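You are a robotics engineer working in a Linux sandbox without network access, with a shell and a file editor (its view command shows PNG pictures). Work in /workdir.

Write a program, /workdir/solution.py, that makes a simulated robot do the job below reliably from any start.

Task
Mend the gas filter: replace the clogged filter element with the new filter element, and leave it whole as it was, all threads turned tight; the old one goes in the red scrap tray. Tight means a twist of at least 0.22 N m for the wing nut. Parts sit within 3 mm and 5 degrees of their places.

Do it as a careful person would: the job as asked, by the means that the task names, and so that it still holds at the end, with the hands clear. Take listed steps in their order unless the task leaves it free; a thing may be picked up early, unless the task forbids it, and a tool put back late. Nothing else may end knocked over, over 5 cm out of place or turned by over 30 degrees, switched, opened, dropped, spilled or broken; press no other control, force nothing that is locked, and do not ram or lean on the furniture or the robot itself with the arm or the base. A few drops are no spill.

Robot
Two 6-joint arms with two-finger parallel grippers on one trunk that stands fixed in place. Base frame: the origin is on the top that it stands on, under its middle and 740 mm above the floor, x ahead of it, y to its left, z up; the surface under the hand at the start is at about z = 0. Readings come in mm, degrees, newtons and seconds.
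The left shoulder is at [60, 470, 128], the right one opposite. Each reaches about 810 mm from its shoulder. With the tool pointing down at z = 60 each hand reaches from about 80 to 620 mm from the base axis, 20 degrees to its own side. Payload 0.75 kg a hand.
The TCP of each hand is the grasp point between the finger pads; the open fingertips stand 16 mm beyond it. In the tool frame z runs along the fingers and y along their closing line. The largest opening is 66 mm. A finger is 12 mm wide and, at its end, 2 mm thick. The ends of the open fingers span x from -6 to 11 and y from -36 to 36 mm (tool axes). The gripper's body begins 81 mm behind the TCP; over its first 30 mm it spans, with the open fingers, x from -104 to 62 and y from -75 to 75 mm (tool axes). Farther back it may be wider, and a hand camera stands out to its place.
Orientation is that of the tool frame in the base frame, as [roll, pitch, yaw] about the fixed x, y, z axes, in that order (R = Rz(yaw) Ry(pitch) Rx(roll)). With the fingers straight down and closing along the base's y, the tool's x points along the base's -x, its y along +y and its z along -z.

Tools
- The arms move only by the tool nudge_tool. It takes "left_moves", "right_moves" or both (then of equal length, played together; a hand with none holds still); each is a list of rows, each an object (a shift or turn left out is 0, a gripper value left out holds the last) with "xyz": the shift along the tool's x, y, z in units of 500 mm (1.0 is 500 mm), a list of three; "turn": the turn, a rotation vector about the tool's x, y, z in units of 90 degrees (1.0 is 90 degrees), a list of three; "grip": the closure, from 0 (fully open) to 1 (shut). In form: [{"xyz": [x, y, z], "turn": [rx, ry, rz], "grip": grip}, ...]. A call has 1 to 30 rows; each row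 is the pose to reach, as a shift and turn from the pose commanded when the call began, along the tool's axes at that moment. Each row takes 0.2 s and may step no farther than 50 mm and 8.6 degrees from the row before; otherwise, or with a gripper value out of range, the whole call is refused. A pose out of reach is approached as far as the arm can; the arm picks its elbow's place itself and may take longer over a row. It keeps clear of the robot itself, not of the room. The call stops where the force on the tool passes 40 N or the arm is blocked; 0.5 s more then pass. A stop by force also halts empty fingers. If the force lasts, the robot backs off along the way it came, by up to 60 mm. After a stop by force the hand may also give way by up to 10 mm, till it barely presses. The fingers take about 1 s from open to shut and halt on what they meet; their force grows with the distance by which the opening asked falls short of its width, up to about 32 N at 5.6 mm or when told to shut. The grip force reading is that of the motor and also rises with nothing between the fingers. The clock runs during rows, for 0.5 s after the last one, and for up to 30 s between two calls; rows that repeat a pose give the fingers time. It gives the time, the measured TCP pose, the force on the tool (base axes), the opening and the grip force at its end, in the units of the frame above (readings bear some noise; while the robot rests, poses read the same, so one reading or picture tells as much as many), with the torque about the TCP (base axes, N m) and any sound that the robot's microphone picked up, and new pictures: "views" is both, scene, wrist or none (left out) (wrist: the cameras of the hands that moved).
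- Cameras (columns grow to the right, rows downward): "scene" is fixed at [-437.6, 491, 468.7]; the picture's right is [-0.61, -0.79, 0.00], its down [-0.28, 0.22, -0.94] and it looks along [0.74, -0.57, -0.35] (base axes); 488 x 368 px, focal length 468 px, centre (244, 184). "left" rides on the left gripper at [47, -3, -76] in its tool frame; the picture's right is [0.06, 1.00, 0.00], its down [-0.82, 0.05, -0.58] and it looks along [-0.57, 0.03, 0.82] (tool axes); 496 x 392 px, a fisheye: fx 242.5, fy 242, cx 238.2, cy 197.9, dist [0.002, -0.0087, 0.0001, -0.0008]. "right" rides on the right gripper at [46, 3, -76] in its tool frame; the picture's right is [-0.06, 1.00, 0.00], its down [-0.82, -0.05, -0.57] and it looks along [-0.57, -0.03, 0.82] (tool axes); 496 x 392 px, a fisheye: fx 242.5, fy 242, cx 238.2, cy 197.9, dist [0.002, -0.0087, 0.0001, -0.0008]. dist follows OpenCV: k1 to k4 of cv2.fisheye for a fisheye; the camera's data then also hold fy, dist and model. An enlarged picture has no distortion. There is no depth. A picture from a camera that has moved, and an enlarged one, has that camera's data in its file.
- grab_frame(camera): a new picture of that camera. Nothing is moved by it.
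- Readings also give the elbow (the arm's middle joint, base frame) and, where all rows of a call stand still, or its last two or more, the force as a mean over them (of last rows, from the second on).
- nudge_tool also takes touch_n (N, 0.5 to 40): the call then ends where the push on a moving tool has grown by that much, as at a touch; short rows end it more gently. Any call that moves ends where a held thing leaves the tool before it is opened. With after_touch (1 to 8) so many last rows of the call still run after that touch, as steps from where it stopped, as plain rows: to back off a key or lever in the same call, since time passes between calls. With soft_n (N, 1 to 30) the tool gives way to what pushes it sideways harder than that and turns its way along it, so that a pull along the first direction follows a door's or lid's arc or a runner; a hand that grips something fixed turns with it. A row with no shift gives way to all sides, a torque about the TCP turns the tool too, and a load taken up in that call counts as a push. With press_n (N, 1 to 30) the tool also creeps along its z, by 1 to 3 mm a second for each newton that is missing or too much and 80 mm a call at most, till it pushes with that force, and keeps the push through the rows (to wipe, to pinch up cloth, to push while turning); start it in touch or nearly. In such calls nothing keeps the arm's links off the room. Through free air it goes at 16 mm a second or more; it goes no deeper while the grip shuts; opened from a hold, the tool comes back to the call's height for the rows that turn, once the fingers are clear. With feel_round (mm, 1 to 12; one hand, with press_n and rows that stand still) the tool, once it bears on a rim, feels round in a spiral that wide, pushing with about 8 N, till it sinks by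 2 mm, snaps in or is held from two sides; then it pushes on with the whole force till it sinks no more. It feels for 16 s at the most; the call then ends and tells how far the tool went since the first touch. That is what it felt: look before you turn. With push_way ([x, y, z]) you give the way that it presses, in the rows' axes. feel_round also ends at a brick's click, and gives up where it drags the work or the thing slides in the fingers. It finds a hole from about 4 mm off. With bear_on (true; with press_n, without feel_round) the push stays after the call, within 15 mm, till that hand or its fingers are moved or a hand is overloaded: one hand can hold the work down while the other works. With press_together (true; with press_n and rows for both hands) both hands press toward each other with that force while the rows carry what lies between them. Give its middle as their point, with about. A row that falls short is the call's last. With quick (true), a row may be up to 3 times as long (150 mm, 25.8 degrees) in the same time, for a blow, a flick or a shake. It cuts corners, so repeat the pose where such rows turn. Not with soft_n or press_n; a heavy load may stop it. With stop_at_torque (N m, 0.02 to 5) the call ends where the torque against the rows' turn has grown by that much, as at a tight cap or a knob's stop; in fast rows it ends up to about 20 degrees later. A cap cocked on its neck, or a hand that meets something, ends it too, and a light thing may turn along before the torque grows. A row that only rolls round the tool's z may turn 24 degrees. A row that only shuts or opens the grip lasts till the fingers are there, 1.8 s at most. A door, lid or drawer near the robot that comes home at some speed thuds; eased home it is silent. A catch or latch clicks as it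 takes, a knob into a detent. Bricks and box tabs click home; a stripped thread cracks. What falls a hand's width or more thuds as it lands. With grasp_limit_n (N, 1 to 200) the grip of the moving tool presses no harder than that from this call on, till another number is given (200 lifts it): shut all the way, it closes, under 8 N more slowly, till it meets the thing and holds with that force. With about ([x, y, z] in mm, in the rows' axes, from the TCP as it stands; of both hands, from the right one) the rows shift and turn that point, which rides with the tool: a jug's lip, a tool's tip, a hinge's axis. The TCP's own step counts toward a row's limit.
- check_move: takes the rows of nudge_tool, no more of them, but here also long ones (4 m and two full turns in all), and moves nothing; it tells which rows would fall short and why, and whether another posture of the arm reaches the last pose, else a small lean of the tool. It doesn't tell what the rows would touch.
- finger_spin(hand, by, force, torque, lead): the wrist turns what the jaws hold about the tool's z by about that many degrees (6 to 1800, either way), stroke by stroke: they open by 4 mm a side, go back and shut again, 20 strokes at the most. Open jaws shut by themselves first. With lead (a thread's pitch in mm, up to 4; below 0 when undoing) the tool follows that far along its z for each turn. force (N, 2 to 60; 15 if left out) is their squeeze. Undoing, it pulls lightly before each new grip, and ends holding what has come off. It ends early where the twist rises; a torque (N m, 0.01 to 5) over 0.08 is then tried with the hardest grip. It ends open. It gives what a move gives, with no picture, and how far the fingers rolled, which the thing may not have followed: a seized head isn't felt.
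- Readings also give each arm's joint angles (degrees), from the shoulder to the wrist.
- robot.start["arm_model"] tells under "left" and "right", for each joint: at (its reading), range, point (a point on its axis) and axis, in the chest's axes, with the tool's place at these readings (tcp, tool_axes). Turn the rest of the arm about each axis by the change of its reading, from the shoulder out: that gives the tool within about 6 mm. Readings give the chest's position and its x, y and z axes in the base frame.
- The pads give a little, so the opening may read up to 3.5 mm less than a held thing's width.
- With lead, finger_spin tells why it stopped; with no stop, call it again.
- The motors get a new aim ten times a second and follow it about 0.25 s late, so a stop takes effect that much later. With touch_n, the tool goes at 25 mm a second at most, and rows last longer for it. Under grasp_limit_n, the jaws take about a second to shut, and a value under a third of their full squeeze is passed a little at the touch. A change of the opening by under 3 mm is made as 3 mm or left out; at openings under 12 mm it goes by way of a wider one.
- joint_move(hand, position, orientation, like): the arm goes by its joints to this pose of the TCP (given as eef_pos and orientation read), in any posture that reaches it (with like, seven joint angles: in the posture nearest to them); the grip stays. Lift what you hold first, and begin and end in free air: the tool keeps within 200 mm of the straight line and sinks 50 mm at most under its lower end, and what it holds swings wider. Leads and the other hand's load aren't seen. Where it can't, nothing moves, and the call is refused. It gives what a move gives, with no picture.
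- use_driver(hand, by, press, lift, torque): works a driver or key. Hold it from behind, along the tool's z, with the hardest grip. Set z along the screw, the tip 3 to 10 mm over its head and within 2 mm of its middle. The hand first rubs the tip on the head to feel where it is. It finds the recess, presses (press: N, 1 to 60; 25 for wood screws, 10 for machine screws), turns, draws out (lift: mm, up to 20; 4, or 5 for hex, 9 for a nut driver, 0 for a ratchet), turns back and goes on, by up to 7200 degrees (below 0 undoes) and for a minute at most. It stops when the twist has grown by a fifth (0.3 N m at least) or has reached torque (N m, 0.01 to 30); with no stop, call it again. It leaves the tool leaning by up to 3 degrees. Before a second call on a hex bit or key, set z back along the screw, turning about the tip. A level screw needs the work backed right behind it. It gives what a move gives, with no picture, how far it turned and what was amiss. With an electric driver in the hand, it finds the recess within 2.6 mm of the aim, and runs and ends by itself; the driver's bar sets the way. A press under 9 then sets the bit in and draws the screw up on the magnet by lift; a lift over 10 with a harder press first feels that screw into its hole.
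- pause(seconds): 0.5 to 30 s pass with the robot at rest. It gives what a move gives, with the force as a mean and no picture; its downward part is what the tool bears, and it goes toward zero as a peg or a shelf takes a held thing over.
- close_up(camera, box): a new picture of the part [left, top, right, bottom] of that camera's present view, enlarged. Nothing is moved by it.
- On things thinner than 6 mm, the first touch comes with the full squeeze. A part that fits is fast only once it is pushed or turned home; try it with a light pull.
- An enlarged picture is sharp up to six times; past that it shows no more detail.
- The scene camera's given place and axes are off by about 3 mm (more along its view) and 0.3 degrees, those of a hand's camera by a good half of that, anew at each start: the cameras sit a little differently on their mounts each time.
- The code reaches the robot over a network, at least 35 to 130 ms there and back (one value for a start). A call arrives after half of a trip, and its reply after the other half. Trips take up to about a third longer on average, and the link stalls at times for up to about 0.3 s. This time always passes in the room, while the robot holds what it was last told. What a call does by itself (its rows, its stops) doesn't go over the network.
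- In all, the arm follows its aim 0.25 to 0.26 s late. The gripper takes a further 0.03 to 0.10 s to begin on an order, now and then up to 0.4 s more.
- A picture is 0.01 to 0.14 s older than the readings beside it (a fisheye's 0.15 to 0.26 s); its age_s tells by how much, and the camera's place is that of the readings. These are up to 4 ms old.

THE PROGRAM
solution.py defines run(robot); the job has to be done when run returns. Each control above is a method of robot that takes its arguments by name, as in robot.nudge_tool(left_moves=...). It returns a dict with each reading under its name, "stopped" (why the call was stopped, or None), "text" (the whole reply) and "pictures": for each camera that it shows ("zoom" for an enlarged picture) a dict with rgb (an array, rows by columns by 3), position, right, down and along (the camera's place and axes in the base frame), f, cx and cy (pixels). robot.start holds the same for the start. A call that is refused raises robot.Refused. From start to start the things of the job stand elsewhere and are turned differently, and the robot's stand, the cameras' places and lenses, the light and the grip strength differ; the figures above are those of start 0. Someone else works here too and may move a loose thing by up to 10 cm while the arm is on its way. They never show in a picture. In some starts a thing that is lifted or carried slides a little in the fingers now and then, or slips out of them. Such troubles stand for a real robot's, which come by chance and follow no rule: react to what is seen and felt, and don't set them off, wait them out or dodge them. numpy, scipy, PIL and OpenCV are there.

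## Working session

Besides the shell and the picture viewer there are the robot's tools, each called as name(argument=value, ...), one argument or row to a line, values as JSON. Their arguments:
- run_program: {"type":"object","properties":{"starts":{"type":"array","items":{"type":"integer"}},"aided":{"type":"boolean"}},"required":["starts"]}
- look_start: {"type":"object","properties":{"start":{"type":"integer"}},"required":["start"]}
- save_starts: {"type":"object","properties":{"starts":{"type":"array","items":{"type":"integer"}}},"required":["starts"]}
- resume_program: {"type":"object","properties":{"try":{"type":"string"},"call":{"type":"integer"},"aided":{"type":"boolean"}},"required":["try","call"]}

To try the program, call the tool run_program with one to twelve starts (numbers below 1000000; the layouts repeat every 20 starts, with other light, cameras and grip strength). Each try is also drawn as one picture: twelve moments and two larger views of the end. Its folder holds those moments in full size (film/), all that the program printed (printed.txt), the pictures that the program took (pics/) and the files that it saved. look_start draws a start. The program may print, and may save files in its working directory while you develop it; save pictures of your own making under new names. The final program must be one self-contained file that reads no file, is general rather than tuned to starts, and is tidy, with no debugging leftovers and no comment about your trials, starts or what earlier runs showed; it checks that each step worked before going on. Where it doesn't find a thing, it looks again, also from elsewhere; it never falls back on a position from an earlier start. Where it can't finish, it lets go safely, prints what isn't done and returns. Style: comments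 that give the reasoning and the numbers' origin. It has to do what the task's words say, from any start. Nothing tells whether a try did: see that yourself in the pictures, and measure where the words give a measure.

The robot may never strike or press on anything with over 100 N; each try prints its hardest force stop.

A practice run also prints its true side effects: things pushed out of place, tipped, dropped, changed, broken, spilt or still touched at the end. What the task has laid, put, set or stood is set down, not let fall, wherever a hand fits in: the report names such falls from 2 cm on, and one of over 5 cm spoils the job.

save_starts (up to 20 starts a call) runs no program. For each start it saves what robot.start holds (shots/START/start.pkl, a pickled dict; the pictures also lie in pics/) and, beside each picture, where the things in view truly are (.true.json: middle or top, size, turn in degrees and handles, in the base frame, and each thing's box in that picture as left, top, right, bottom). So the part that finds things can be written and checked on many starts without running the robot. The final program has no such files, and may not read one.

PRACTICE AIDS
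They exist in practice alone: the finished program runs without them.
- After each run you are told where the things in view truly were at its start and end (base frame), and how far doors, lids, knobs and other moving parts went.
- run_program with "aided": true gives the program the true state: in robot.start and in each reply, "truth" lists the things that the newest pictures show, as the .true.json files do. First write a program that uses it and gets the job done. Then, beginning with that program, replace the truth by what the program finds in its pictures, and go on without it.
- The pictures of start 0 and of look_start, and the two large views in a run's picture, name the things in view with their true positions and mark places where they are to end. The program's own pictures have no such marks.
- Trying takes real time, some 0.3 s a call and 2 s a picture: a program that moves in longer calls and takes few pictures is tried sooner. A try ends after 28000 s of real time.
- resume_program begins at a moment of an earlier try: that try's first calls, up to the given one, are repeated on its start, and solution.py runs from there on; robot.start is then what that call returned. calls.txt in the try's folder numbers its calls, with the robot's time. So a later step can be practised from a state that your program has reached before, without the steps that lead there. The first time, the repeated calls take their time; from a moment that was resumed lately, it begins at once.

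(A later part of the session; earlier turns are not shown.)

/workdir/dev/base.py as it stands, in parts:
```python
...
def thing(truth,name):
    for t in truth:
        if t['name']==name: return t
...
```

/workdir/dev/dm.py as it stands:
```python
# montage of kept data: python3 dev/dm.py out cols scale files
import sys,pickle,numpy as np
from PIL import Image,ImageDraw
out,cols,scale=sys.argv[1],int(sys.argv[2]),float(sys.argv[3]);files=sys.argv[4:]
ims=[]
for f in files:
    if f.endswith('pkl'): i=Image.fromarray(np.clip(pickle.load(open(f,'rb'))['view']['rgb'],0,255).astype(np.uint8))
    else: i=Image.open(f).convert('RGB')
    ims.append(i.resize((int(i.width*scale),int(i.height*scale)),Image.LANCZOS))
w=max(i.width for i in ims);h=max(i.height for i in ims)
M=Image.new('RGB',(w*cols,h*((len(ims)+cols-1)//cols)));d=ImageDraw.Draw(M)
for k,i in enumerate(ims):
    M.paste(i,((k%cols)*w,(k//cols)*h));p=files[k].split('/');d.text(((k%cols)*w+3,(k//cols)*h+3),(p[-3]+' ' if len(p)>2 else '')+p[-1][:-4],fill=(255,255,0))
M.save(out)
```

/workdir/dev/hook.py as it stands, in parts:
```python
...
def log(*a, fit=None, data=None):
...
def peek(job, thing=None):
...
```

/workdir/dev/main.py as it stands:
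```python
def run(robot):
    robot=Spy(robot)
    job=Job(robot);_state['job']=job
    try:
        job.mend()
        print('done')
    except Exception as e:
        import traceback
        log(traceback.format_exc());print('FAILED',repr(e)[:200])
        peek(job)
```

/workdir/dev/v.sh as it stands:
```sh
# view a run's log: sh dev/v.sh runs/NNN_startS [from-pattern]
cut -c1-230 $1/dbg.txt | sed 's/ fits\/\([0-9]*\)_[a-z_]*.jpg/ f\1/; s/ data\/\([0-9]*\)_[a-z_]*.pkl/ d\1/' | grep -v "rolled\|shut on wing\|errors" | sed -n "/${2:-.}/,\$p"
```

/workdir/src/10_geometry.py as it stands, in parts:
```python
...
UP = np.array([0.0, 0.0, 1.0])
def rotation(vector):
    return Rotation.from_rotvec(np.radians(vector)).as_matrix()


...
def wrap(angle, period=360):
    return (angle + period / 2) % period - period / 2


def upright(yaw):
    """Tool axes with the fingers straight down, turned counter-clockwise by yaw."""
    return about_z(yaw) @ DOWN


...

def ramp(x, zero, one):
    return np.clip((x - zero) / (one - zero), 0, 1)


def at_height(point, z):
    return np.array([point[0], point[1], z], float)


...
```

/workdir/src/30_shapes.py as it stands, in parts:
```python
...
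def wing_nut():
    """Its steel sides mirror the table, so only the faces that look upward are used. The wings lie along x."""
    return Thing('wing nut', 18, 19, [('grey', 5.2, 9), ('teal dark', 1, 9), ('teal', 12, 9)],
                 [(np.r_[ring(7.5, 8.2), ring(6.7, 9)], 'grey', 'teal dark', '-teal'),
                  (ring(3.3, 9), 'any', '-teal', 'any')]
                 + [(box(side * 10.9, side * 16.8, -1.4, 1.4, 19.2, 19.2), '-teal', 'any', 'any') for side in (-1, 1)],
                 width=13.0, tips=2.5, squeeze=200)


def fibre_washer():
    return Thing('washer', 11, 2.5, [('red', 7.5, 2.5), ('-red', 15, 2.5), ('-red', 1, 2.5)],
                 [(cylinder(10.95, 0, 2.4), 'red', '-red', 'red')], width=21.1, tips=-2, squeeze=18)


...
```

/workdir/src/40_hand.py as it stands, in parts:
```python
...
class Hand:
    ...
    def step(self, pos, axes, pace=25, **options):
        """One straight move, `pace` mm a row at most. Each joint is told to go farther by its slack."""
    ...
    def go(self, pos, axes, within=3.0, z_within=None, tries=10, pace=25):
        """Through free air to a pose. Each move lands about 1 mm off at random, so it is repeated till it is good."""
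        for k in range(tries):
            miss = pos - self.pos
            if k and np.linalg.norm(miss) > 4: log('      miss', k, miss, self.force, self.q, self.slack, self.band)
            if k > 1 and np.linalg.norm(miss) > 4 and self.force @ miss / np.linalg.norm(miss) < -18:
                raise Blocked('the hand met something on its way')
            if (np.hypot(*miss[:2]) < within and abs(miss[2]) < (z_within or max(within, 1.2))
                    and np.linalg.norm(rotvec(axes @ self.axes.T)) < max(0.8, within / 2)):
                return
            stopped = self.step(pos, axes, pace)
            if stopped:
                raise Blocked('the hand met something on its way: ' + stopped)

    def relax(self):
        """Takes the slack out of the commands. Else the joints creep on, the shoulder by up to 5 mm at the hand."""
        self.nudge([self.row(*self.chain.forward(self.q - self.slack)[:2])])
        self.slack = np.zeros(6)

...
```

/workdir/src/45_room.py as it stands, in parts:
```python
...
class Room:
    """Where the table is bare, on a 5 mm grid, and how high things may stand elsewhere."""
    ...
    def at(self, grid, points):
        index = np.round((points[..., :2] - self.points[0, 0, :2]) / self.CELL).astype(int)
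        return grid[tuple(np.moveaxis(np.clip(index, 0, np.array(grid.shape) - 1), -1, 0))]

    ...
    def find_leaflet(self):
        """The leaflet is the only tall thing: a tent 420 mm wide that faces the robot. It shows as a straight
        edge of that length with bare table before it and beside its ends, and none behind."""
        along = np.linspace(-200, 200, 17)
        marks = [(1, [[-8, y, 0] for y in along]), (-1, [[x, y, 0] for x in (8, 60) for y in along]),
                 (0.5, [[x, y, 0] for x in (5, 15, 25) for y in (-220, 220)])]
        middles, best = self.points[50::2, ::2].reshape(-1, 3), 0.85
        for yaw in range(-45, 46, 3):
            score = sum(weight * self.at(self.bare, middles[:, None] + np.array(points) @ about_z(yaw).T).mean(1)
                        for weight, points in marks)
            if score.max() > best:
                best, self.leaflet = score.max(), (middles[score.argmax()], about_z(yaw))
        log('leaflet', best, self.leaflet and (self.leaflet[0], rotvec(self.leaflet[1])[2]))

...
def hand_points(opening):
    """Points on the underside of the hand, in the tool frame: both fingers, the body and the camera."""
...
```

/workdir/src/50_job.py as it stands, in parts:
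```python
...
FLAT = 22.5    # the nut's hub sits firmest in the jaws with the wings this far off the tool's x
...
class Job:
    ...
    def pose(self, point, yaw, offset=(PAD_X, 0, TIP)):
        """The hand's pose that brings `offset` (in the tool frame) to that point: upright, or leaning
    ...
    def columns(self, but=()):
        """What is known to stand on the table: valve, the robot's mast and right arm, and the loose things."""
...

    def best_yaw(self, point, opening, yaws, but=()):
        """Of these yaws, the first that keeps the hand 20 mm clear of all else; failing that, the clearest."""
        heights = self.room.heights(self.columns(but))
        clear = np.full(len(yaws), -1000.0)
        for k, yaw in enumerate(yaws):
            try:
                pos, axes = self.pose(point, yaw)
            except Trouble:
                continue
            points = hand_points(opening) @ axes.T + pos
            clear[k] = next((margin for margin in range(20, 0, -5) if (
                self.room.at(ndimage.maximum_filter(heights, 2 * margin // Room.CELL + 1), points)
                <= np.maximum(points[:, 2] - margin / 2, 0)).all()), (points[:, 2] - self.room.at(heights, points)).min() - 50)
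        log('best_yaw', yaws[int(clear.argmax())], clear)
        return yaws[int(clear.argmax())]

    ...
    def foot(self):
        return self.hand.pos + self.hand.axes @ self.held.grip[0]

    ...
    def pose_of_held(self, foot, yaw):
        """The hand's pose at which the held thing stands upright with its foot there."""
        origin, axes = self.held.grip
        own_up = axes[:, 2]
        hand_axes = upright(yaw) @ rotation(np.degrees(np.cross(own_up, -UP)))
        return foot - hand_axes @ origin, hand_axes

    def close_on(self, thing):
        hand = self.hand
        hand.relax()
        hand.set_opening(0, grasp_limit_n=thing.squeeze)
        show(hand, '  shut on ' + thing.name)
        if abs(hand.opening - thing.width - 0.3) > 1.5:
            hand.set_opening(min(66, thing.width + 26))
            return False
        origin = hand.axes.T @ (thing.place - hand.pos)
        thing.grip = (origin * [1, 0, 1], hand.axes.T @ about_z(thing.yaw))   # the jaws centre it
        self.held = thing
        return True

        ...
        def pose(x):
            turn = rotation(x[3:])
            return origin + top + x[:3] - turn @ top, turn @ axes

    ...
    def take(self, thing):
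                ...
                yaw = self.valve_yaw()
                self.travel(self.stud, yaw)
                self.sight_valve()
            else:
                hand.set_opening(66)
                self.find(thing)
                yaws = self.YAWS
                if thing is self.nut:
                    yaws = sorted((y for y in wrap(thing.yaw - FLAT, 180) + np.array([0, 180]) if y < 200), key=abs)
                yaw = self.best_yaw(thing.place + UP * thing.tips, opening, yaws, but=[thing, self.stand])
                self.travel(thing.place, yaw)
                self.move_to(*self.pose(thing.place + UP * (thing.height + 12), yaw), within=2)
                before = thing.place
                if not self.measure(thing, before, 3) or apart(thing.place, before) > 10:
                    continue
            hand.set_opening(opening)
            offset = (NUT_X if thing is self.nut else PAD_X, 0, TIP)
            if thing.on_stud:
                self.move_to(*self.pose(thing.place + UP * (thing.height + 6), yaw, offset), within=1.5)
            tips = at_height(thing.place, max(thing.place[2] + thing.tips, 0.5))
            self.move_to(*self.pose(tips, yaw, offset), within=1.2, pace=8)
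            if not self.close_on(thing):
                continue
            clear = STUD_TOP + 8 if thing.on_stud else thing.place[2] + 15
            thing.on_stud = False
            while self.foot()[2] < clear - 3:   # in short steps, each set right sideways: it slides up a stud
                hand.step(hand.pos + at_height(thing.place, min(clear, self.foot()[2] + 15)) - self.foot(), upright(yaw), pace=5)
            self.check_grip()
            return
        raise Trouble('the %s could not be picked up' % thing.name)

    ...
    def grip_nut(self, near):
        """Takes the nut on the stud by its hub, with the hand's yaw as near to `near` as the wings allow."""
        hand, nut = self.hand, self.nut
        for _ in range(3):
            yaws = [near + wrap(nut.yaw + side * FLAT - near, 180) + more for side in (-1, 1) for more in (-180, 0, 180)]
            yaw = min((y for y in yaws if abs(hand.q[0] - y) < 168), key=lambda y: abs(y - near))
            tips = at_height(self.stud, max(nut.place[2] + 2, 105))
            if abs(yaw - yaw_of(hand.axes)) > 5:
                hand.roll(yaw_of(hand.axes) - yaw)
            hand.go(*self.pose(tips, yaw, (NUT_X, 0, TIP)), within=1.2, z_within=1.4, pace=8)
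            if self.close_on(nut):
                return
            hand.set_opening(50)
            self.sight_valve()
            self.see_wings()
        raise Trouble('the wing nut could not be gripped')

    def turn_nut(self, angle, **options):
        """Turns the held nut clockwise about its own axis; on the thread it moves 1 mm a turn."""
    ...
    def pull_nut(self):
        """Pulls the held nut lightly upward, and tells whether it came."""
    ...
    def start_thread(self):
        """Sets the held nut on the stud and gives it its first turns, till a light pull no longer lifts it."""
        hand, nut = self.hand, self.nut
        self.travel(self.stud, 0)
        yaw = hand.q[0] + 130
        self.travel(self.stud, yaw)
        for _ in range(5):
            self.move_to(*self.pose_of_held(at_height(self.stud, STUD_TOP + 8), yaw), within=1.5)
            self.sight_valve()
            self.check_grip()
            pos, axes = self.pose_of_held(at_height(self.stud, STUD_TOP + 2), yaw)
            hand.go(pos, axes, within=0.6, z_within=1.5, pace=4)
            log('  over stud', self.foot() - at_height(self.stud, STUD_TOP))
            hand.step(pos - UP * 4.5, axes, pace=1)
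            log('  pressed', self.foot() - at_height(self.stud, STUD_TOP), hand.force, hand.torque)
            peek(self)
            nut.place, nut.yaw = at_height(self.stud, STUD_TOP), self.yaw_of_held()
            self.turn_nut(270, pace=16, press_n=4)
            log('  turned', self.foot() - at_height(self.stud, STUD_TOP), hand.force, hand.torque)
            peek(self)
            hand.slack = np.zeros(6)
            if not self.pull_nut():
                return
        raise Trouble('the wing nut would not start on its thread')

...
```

```bash
cd /workdir; grep -h "over stud\|pressed\|turned\|idle" runs/018_start*/dbg.txt runs/017_start5/dbg.txt | cut -c1-200; for s in 2 3 4 6 8 9; do grep "tighter" runs/018_start$s/dbg.txt | sed 's/.*T \[ *[-0-9.]* *[-0-9.]* *\([-0-9.]*\) *\] w \([0-9.]*\).*/\1(\2)/' | tr '\n' ' '; echo; done;  grep -h "miss\|travel higher" runs/018_start*/dbg.txt | cut -c1-110 | awk 'NR%6==0' | head -40
```

```text
[450]   over stud [-0.46  0.08  2.12] 
[451]   pressed [-0.29  0.24  0.82] [-1.8 -2.1 12.8] [-0.2   0.05 -0.18] 
[454]   turned [-2.88 -3.11  4.69] [ -2.  -10.4  11. ] [0.1  0.04 0.  ] 
[466]   over stud [0.38 0.27 1.29] 
[467]   pressed [0.48 0.25 1.21] [-0.8 -1.9 13.7] [-0.16  0.16 -0.04] 
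[470]   turned [-0.1   0.63  0.39] [-0.4 -0.7  3.5] [ 0.24 -0.04  0.02] 
[553]   idle [0.   0.05 0.11 0.08 0.09 0.06 0.09 0.11 0.04 0.07] left 0.36 
[441]   over stud [0.03 0.42 2.79] 
[442]   pressed [-0.59  0.09 -0.56] [0.4 0.6 9.7] [-0.28  0.11 -0.07] 
[445]   turned [-0.15 -0.56 -1.72] [0.6 2.3 7. ] [ 0.15 -0.17  0.07] 
[522]   idle [0.03 0.01 0.09 0.05 0.05 0.03 0.07 0.05 0.04 0.09] left 0.38 
[443]   over stud [-0.05 -0.58  1.06] 
[444]   pressed [ 0.    0.1  -0.95] [ 0.7 -2.5 10. ] [-0.2   0.07  0.01] 
[447]   turned [ 0.18 -0.23 -1.68] [-0.4 -2.2  5. ] [ 0.18 -0.03  0.04] 
[524]   idle [ 0.03  0.06 -0.01  0.02  0.08  0.07  0.04  0.01  0.09  0.03] left 0.36 
[426]   over stud [ 0.31 -0.13  1.19] 
[427]   pressed [ 0.36 -0.14  1.07] [-0.2 -1.6 11.2] [-0.18  0.12 -0.05] 
[430]   turned [ 0.32  0.01 -0.2 ] [ 0.5 -0.7  4.4] [ 0.1  -0.15  0.05] 
[509]   idle [0.11 0.06 0.08 0.06 0.05 0.01 0.06 0.04 0.06 0.02] left 0.38 
[430]   over stud [-0.05  0.02  2.95] 
[431]   pressed [ 0.55  0.22 -1.02] [ 1.4  2.9 11.7] [-0.2   0.24  0.02] 
[434]   turned [-0.16  0.19 -2.02] [-2.3 -2.4  7.3] [ 0.24 -0.01  0.06] 
[517]   idle [0.08 0.01 0.06 0.02 0.03 0.05 0.08 0.05 0.04 0.07] left 0.37 
[457]   over stud [-0.24 -0.11  2.34] 
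[458]   pressed [-0.2  -0.56 -0.79] [-1.5 -6.4  3.2] [0.2  0.02 0.02] 
[461]   turned [ 0.39 -0.94 -2.53] [0.9 0.7 7.8] [-0.08 -0.04  0.09] 
[536]   idle [0.12 0.05 0.05 0.06 0.06 0.1  0.08 0.02 0.11 0.01] left 0.34 
[437]   over stud [-0.15 -0.02  0.63] 
[438]   pressed [-0.13 -0.26 -1.03] [ 0.4  0.7 11.8] [-0.32  0.22 -0.02] 
[441]   turned [ 0.15 -0.37 -1.7 ] [-0.6 -2.6  6.9] [0.11 0.06 0.05] 
[526]   idle [0.06 0.06 0.05 0.02 0.09 0.02 0.09 0.06 0.04 0.07] left 0.36 
0.14(13.0) 0.17(13.0) 0.2(13.2) 0.23(13.2) 0.23(13.2) 0.2(13.2) 0.23(13.4) 0.31(13.7) 0.31(13.7) 0.37(13.7) 0.35(13.7) 0.39(13.9) 0.45(13.9) 
0.08(12.8) 0.11(12.8) 0.15(12.8) 0.15(12.8) 0.18(13.2) 0.18(13.2) 0.16(13.2) 0.17(13.2) 0.18(13.2) 0.23(13.6) 0.22(13.6) 0.25(13.6) 0.3(13.6) 0.33(13.6) 0.41(14.0) 0.42(14.0) 0.49(14.0) 
0.12(13.0) 0.18(13.0) 0.18(13.0) 0.19(13.0) 0.23(13.3) 0.24(13.3) 0.2(13.6) 0.23(13.6) 0.21(13.6) 0.26(13.6) 0.38(13.9) 0.39(13.9) 0.34(13.9) 0.4(13.9) 0.43(13.9) 
0.08(13.0) 0.12(13.0) 0.12(13.0) 0.19(13.0) 0.2(13.2) 0.17(13.2) 0.2(13.2) 0.19(13.2) 0.23(13.5) 0.24(13.5) 0.29(13.5) 0.31(13.8) 0.35(13.8) 0.33(13.8) 0.36(13.8) 0.43(13.8) 
0.17(12.9) 0.16(13.3) 0.19(13.3) 0.17(13.3) 0.19(13.3) 0.22(13.3) 0.2(13.3) 0.21(13.6) 0.18(13.6) 0.28(13.6) 0.31(13.9) 0.34(13.9) 0.34(13.9) 0.42(13.9) 0.4(13.9) 0.48(13.9) 
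0.05(13.0) 0.09(13.0) 0.1(13.0) 0.14(13.1) 0.15(13.1) 0.21(13.1) 0.22(13.1) 0.25(13.1) 0.27(13.2) 0.28(13.3) 0.31(13.4) 0.34(13.5) 0.35(13.6) 0.39(13.8) 0.43(13.9) 
[262]       miss 1 [-0.02  0.35  6.15] [ 0.7 16.6 -1.7] [86.24 50.4  43.4  -0.49 69.12 85.61] [-0.03 -0.62  0.
[29]       miss 1 [-0.78 -2.34  5.16] [ -3.4 -12.7  -7.4] [ 74.37  24.27  43.32   1.86 114.66  74.63] [ 0.15  
[250]       miss 1 [-0.35 -1.45  6.34] [1.9 9.5 4.2] [ 74.69  41.5   27.34   1.87 101.7   75.  ] [ 0.14  0.55 
[278]       miss 1 [-0.74  1.29  4.17] [-1.2 -2.1 -2.1] [ 45.5  -34.29 136.39   2.31  80.49   1.27] [ 0.12  0.
[42]       miss 1 [ 0.88 -2.68  5.71] [-1.2 -5.5 -4.9] [ 71.66  -3.19  81.75   0.76 100.37 -78.04] [ 0.15  0.6
[247]       miss 2 [ 0.5  -0.52  4.55] [ 3.5  8.5 -0.9] [68.11 45.47 41.14  1.5  58.16 -1.65] [ 0.14 -0.67  0.
[386]       miss 1 [-0.69  0.26  4.37] [-4.  -8.1 -2.4] [62.77 22.03 77.57  0.63 79.48 63.61] [ 0.14  0.7  -0.
[134]       miss 1 [ 0.24  0.26 -5.11] [ 0.2  0.7 -4.6] [ 73.86   5.68  97.91  -3.98  77.4  -26.64] [-0.07 -0.
[219]       miss 1 [ 1.11 -4.26 -1.27] [-1.7  1.6  3.2] [ 89.22  -9.09 139.1   -2.59  50.58  87.25] [-0.18  0.
[259]       miss 1 [-0.05 -2.81 -9.77] [ -1.3 -13.7   0. ] [86.64 58.64 29.67 -4.56 73.36 41.1 ] [-0.16  0.41 
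[148]       miss 1 [-0.31  1.99  4.17] [ 0.2  0.2 -5.1] [ 85.82   1.18 125.89  -1.11  52.89 130.84] [ 0.03 -0.
[6]       miss 1 [-1.7 -0.4  6.5] [-2.7 -6.4 -5.1] [ 67.82  -0.65  79.2   -0.28 102.52  68.02] [ 0.15  0.6  -0
[37]       miss 1 [-3.7   4.33 -0.31] [6.  8.9 4.7] [ 54.73  13.04  59.44   0.3  107.36  55.28] [-0.15 -0.58  
[240]       miss 1 [0.71 2.38 3.41] [ 1.   1.3 -5.1] [ 39.34  -8.5  130.78   0.39  57.92 108.88] [-0.15 -0.49 
[282]       miss 1 [0.34 1.68 4.18] [ 0.4  2.5 -4.8] [78.87 55.08 32.77 -0.23 90.99 78.71] [ 0.04 -0.57 -0.34 
[147]       miss 1 [ 1.33  4.48 11.47] [ 0.1 -0.5 -5.5] [80.42 20.87 99.48 -1.67 61.16 10.39] [-0.05 -0.62 -0.
[279]       miss 1 [-3.64 -2.42 -2.89] [0.6 1.3 3. ] [62.64 22.25 74.26 -0.91 83.58 62.5 ] [-0.17  0.66  0.36 
[37]       miss 1 [ 0.37  2.46 -4.09] [4.4 4.2 4. ] [ 59.19 -21.58  98.08  -1.52 101.59  59.2 ] [ 0.15 -0.64  
[258]       miss 1 [ 0.06 -0.08  6.27] [ 3.7 20.1 -0.2] [78.18 55.84 35.44 -1.81 78.35 78.3 ] [-0.   -0.78 -0.
```

```bash
cd /workdir; R=runs/018_start1; ls $R/pics | grep png | tail -8 | tr '\n' ' '; python3 dev/dm.py /tmp/m.png 4 1 $R/fits/093* $(ls $R/pics/*.png | tail -6) $R/fits/092*; grep -h "shut on wing\|grip wing" runs/018_start*/dbg.txt | grep -B1 "grip wing" | grep -v "^--" | cut -c1-140; grep -h "shut on washer\|shut on bowl\|shut on .*element" runs/018_start*/dbg.txt | sed 's/.*shut on \([a-z]*\).* w \([0-9.]* [0-9.]*\).*/\1 \2/' | sort | tr '\n' ';'
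```

```text
491_zoom.png 493_zoom.png 497_zoom.png 498_right.png 500_zoom.png 501_right.png 503_zoom.png 504_right.png [139]   shut on wing nut pos [174.55 -58.06 126.76] rot [  0.01   0.19 -81.84] F [-0.7 -0.3  0.7] T [-0.11  0.08  0.01] w 13.1 33.6 q6 156.9
[150] grip wing nut [ 0.33 -0.06 -0.22 -0.02  0.26  0.07] origin [ 2.29 -0.05 18.25] [32 37 32 25] [0.39 1.   0.84 0.86] [0.15 0.03 0.28 0.1
[434]   shut on wing nut pos [ -19.06 -129.24   18.33] rot [ 17.99  21.08 -71.67] F [-0.9  0.2 -0.6] T [-0.17 -0.1   0.07] w 13.1 33.2 q6 17
[437] grip wing nut [-0.23 -0.37  0.09 -0.1  -0.1  -0.33] origin [ 1.   -0.33 18.43] [34 38 23 31] [0.39 1.   0.66 0.82] [0.09 0.03 0.17 0.1
[448] grip wing nut [-0.05 -0.    0.12 -0.17 -0.11  1.38] origin [ 0.94 -0.41 18.54] [ 0 38 19 26] [0.   1.   0.54 0.68] [0.1  0.03 0.19 0.2
[135]   shut on wing nut pos [ 223.2 -170.4  126.7] rot [  0.05  -0.22 -82.64] F [ 0.5  1.3 -0.9] T [-0.13 -0.05  0.04] w 13.0 32.9 q6 143.8
[145] grip wing nut [ 0.23 -0.18 -0.17 -0.22  0.04 -0.14] origin [ 3.87 -0.14 18.24] [31 37 35 20] [0.37 1.   0.92 0.69] [0.15 0.03 0.29 0.1
[453]   shut on wing nut pos [  87.14 -162.69   17.91] rot [-0.25 -0.06 89.12] F [ 0.2  0.8 -1.2] T [-0.07  0.09 -0.08] w 13.0 33.1 q6 -4.73
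[456] grip wing nut [-0.37 -0.12  0.13 -0.09  0.52  1.29] origin [ 1.49 -0.1  17.96] [30 36 33 25] [0.37 1.   0.89 0.86] [0.15 0.03 0.26 0.1
[465] grip wing nut [ 0.81  0.13  1.09  0.06 -0.38 -0.16] origin [ 2.25  0.02 19.05] [18 37 35 16] [0.22 1.   0.92 0.55] [0.21 0.04 0.4  0.1
[136]   shut on wing nut pos [266.07 -56.55 126.03] rot [  0.23  -0.01 -80.23] F [3.8 8.2 1.2] T [-0.18  0.15 -0.02] w 12.8 32.6 q6 143.45 t
[147] grip wing nut [ 0.4  -0.12  1.26 -0.16  0.34 -0.59] origin [ 3.4  -0.09 19.  ] [34 36 36 22] [0.41 1.   0.95 0.76] [0.16 0.03 0.3  0.2
[426]   shut on wing nut pos [132.14 -50.59  17.2 ] rot [ 0.17 -0.16 70.76] F [1.5 5.3 0.1] T [-0.24  0.13 -0.02] w 12.8 32.5 q6 9.37 t 480.
[429] grip wing nut [ 0.35 -0.05 -0.54 -0.21  0.04  0.16] origin [ 3.52 -0.02 17.74] [31 37 28 23] [0.37 1.   0.74 0.79] [0.13 0.03 0.23 0.1
[439] grip wing nut [ 0.03 -0.01  5.11  0.17 -1.05 -1.06] origin [ 3.38 -0.06 22.85] [ 7 36 35 26] [0.09 1.   0.95 0.93] [0.15 0.03 0.3  0.2
[131]   shut on wing nut pos [ 177.99 -114.42  126.62] rot [  0.28   0.11 -80.64] F [-0.3  2.   0. ] T [ 0.   -0.05  0.06] w 13.0 30.9 q6 15
[141] grip wing nut [ 0.24 -0.1   0.08 -0.05  0.07 -0.12] origin [ 2.88 -0.09 18.42] [34 37 30 24] [0.41 1.   0.81 0.83] [0.15 0.03 0.27 0.1
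[429]   shut on wing nut pos [  39.5  -131.22   17.86] rot [  0.07   0.21 -70.69] F [-0.5  1.3  0. ] T [-0.23  0.02 -0.01] w 13.0 30.7 q6 16
[432] grip wing nut [-0.15 -0.05  0.38  0.02  0.38  0.37] origin [ 2.08 -0.05 18.2 ] [34 37 29 25] [0.41 1.   1.   0.66] [0.12 0.03 0.21 0.2
[442] grip wing nut [-0.3  -0.03  0.4   0.12 -0.24 -1.49] origin [ 1.74 -0.1  18.59] [20 36 27 31] [0.24 0.97 0.93 0.84] [0.17 0.03 0.26 0.2
[134]   shut on wing nut pos [ 219.65 -112.4   127.03] rot [  0.34   0.14 -77.96] F [-0.6 -3.5  0.2] T [ 0.26 -0.02 -0.01] w 13.0 33.2 q6 14
[143] grip wing nut [-0.03 -0.02 -0.25  0.03 -0.01  0.46] origin [ 1.85 -0.03 18.5 ] [24 37 29 23] [0.29 1.   0.76 0.79] [0.19 0.04 0.37 0.1
[412]   shut on wing nut pos [  86.35 -173.78   17.8 ] rot [ -0.03   0.25 -45.38] F [-0.8  0.9  0.7] T [ 0.13 -0.05  0.08] w 13.0 33.5 q6 13
[415] grip wing nut [-0.09  0.02 -0.02  0.   -0.38  0.12] origin [ 1.82  0.02 17.65] [37 37 24 28] [0.44 1.   0.83 0.74] [0.17 0.04 0.33 0.2
[425] grip wing nut [ 0.28  0.03 -0.57 -0.05 -0.1  -0.76] origin [ 2.09  0.06 17.09] [17 37 23 31] [0.2  1.   0.79 0.82] [0.2  0.03 0.37 0.1
[143]   shut on wing nut pos [ 169.94 -163.09  124.94] rot [ -0.1    0.11 -82.21] F [-0.1  0.4  0.3] T [-0.01  0.07 -0.04] w 13.0 32.5 q6 15
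[153] grip wing nut [ 0.02 -0.06  0.3   0.01 -0.03 -0.57] origin [ 3.39 -0.06 16.95] [33 37 32 26] [0.4  1.   0.84 0.9 ] [0.12 0.03 0.22 0.2
[133]   shut on wing nut pos [276.94 -61.27 125.82] rot [ -0.11   0.19 -77.95] F [-0.6 -2.8  0. ] T [ 0.16 -0.14  0.02] w 12.9 29.6 q6 140.5
[143] grip wing nut [ 0.32 -0.05 -0.14 -0.02  0.05 -0.28] origin [ 3.85 -0.05 17.39] [34 37 28 19] [0.41 1.   0.74 0.66] [0.14 0.03 0.25 0.1
[417]   shut on wing nut pos [141.92 -58.04  19.47] rot [ 0.12  0.16 70.12] F [-0.5 -0.3 -0.6] T [-0.01 -0.04  0.04] w 12.9 30.2 q6 9.39 t 4
[420] grip wing nut [ 0.17 -0.14 -0.07 -0.12  0.25  0.74] origin [ 2.29 -0.12 19.42] [30 37 31 19] [0.36 1.   0.82 0.66] [0.16 0.03 0.29 0.1
[429] grip wing nut [-0.4  -0.02  0.55  0.03  0.02  0.04] origin [ 1.9  -0.14 19.96] [20 33 30 26] [0.24 0.89 0.81 0.9 ] [0.15 0.03 0.24 0.1
[135]   shut on wing nut pos [ 214.99 -105.34  126.24] rot [  0.15   0.09 -78.57] F [0.3 0.6 0.7] T [ 0.09 -0.08  0.  ] w 13.0 32.8 q6 145.7
[146] grip wing nut [-0.24 -0.   -0.15  0.37 -0.43 -0.08] origin [ 3.23 -0.06 17.81] [23 37 28 22] [0.27 1.   0.74 0.76] [0.16 0.03 0.28 0.1
[441]   shut on wing nut pos [ 111.27 -236.74   18.3 ] rot [ 0.3   0.03 -0.64] F [-1.   2.9  0.1] T [-0.28  0.02  0.02] w 13.0 32.9 q6 80.94
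[444] grip wing nut [-1.47 -0.12  1.5   0.09 -2.5  -1.35] origin [ 0.09 -0.13 20.38] [37 36 27 27] [0.45 1.   0.73 0.93] [0.2  0.03 0.36 0.2
[455] grip wing nut [ 0.19 -0.04 -0.37  0.09  0.37 -0.43] origin [ 0.34 -0.18 20.02] [16 31 29 29] [0.19 0.84 0.76 0.97] [0.16 0.03 0.27 0.2
bowl 46.8 24.8;bowl 46.9 29.9;bowl 46.9 30.1;bowl 47.0 25.3;bowl 47.0 25.5;bowl 47.0 25.6;bowl 47.0 25.7;bowl 47.0 25.7;bowl 47.0 25.7;bowl 47.0 26.1;bowl 47.1 25.4;bowl 47.1 25.5;bowl 47.1 30.9;bowl 47.1 31.1;bowl 47.2 25.5;bowl 47.2 26.2;clogged 33.1 12.6;clogged 33.2 12.7;clogged 33.2 13.4;clogged 33.2 15.2;clogged 33.2 16.0;clogged 33.3 12.5;clogged 33.3 12.7;clogged 33.3 14.7;new 32.3 12.4;new 32.4 12.4;new 32.4 12.8;new 32.6 13.4;new 33.0 12.7;new 33.1 12.7;new 33.2 12.5;new 33.2 13.5;washer 19.8 15.3;washer 19.8 15.5;washer 19.8 15.6;washer 19.8 16.4;washer 19.8 16.5;washer 20.4 16.1;washer 21.1 15.2;washer 21.1 15.4;washer 21.1 15.6;washer 21.1 15.6;washer 21.1 15.7;washer 21.1 16.4;washer 21.1 16.5;washer 21.1 16.6;washer 21.1 17.7;washer 21.1 17.7;washer 21.2 15.1;washer 21.2 15.5;washer 21.2 16.0;washer 21.3 15.8;
```

View /tmp/m.png

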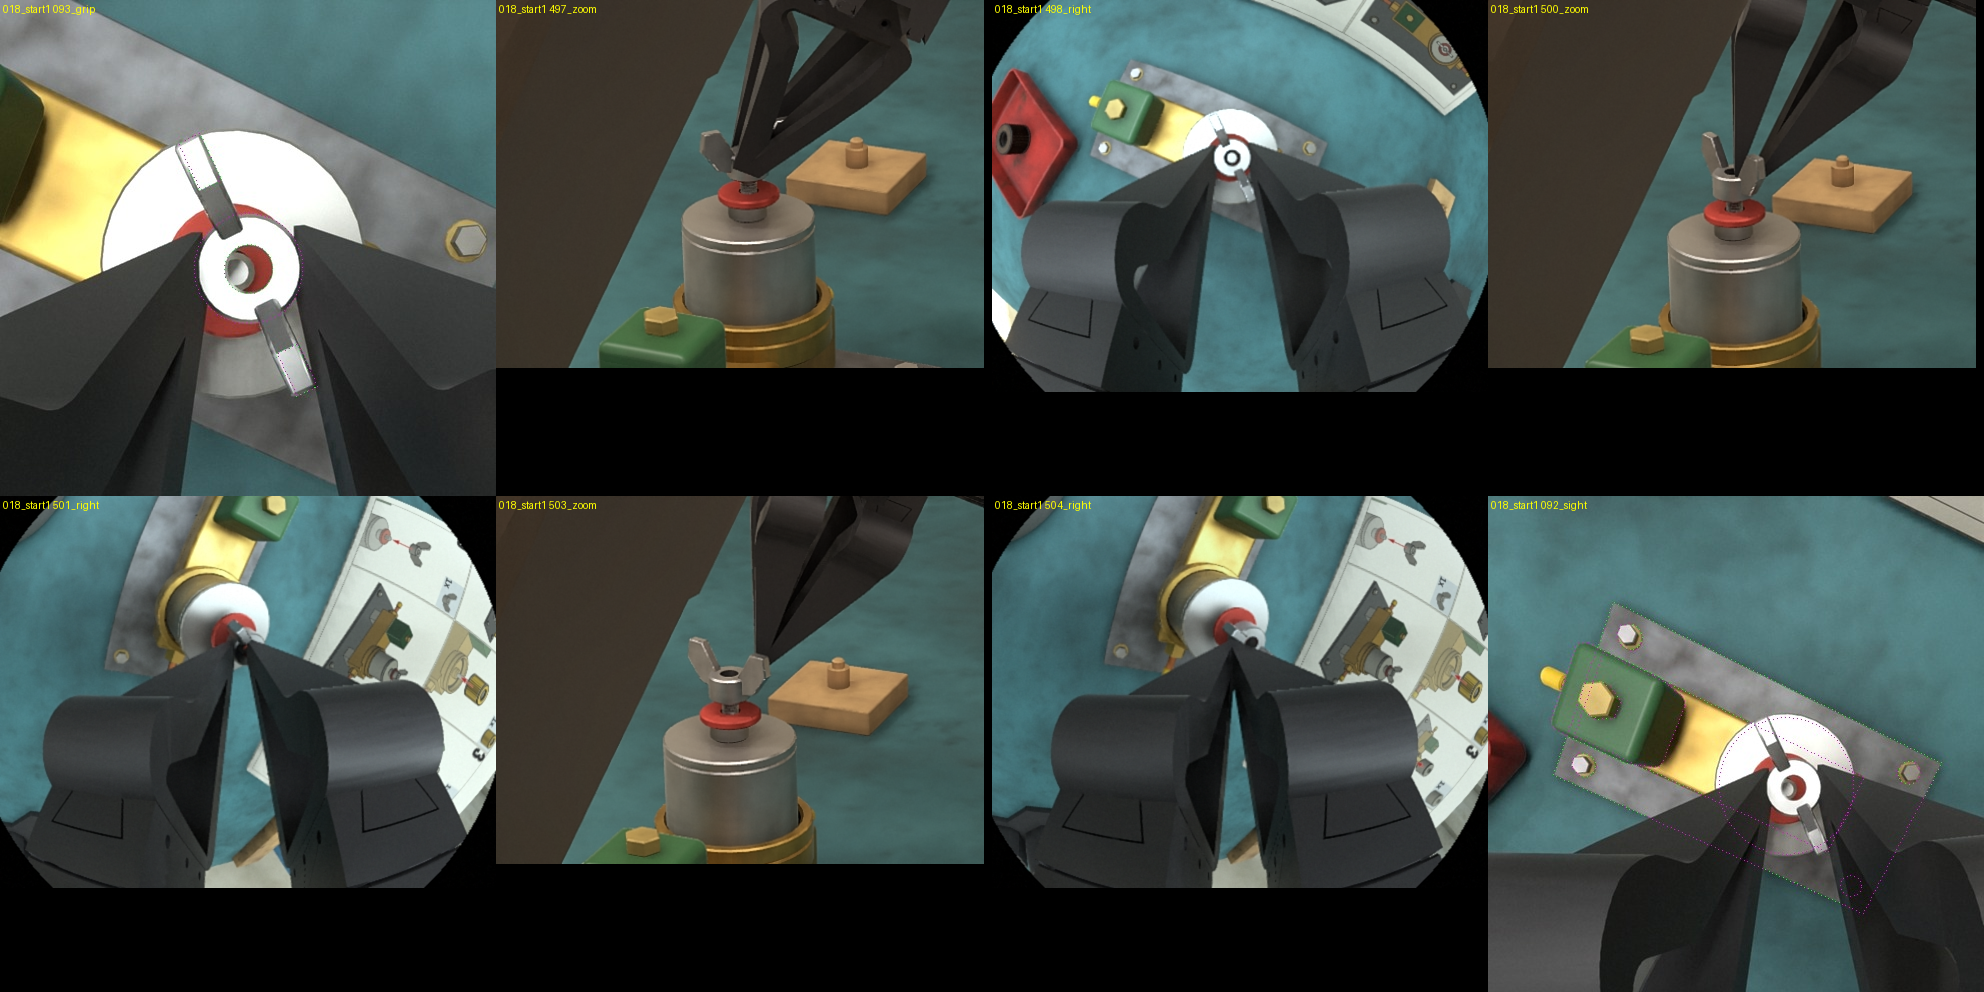

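```bash
cd /workdir; python3 - <<'E'
p='src/45_room.py';s=open(p).read()
s=s.replace("middles, best = self.points[50::2, ::2].reshape(-1, 3), 0.85","middles, best = np.mgrid[150:570:10, -300:300:10, 0:1].reshape(3, -1).T, 0.85")
open(p,'w').write(s)
p='src/10_geometry.py';s=open(p).read()
s=s.replace('''def ramp(''','''def swing(a, b):
    """The shortest turn that takes the unit vector a to b."""
    axis = np.cross(a, b)
    return rotation(axis / (np.linalg.norm(axis) + 1e-9) * angle_between(a, b))


def angle_between(a, b):
    return np.degrees(np.arctan2(np.linalg.norm(np.cross(a, b)), np.dot(a, b)))


def ramp(''')
open(p,'w').write(s)
p='src/30_shapes.py';s=open(p).read()
s=s.replace("width=21.1, tips=-2, squeeze=18","width=20.4, tips=-4.5, squeeze=18").replace("width=13.0, tips=2.5","width=13.2, tips=1.5")
open(p,'w').write(s)
p='src/40_hand.py';s=open(p).read()
s=s.replace('''            if k and np.linalg.norm(miss) > 4: log('      miss', k, miss, self.force, self.q, self.slack, self.band)
''','''            if k > 1 and np.linalg.norm(miss) > 4: log('      miss', k, miss, self.force, self.q)
''')
open(p,'w').write(s)
p='src/50_job.py';s=open(p).read()
a=s.index("    def best_yaw(");b=s.index("    YAWS =")
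s=s[:a]+'''    def clearance(self, heights, pos, axes, opening):
        """How far the hand stays from all else at that pose, up to 20 mm; below 0 if it may touch."""
        points = hand_points(opening) @ axes.T + pos
        for margin in range(20, 0, -5):
            near = self.room.at(ndimage.maximum_filter(heights, 2 * margin // Room.CELL + 1), points)
            if (near <= np.maximum(points[:, 2] - margin / 2, 0)).all():
                return margin
        return min(0, (points[:, 2] - self.room.at(heights, points)).min())

    def best_yaw(self, point, opening, yaws, but=()):
        """The first of these yaws that keeps the hand clearest of all else, with the least lean."""
        heights = self.room.heights(self.columns(but))
        scores = np.full(len(yaws), -1000.0)
        for k, yaw in enumerate(yaws):
            try:
                pos, axes = self.pose(point, yaw)
            except Trouble:
                continue
            scores[k] = self.clearance(heights, pos, axes, opening) - 2 * angle_between(axes[:, 2], -UP)
        log('best_yaw', yaws[int(scores.argmax())], scores.round().astype(int))
        return yaws[int(scores.argmax())]

'''+s[b:]
s=s.replace('''        own_up = axes[:, 2]
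        hand_axes = upright(yaw) @ rotation(np.degrees(np.cross(own_up, -UP)))''','''        hand_axes = upright(yaw) @ swing(axes[:, 2], -UP)''')
s=s.replace("if abs(hand.opening - thing.width - 0.3) > 1.5:","if abs(hand.opening - thing.width) > 1.6:")
s=s.replace('''                    yaws = sorted((y for y in wrap(thing.yaw - FLAT, 180) + np.array([0, 180]) if y < 200), key=abs)''','''                    yaws = sorted((60 + wrap(thing.yaw + turn) for turn in np.add.outer([-60, 120], [-FLAT, FLAT]).flat), key=abs)''')
s=s.replace('''            thing.on_stud = False
            while self.foot()[2] < clear - 3:   # in short steps, each set right sideways: it slides up a stud
                hand.step(hand.pos + at_height(thing.place, min(clear, self.foot()[2] + 15)) - self.foot(), upright(yaw), pace=5)''','''            thing.on_stud, axes = False, hand.axes
            while self.foot()[2] < clear - 3:   # in short steps, each set right sideways: it slides up a stud
                hand.step(hand.pos + at_height(thing.place, min(clear, self.foot()[2] + 15)) - self.foot(), axes, pace=5)''')
s=s.replace("self.turn_nut(270, pace=16, press_n=4)","self.turn_nut(270, pace=16)")
s=s.replace('''            peek(self)
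            hand.slack = np.zeros(6)
            if not self.pull_nut():''','''            peek(self)
            hand.relax()
            if not self.pull_nut():''')
s=s.replace("tips = at_height(self.stud, max(nut.place[2] + 2, 105))","tips = at_height(self.stud, max(nut.place[2] + 1, 105))")
open(p,'w').write(s)
E
sh build.sh dev/main.py
```

```text
(no output)
```

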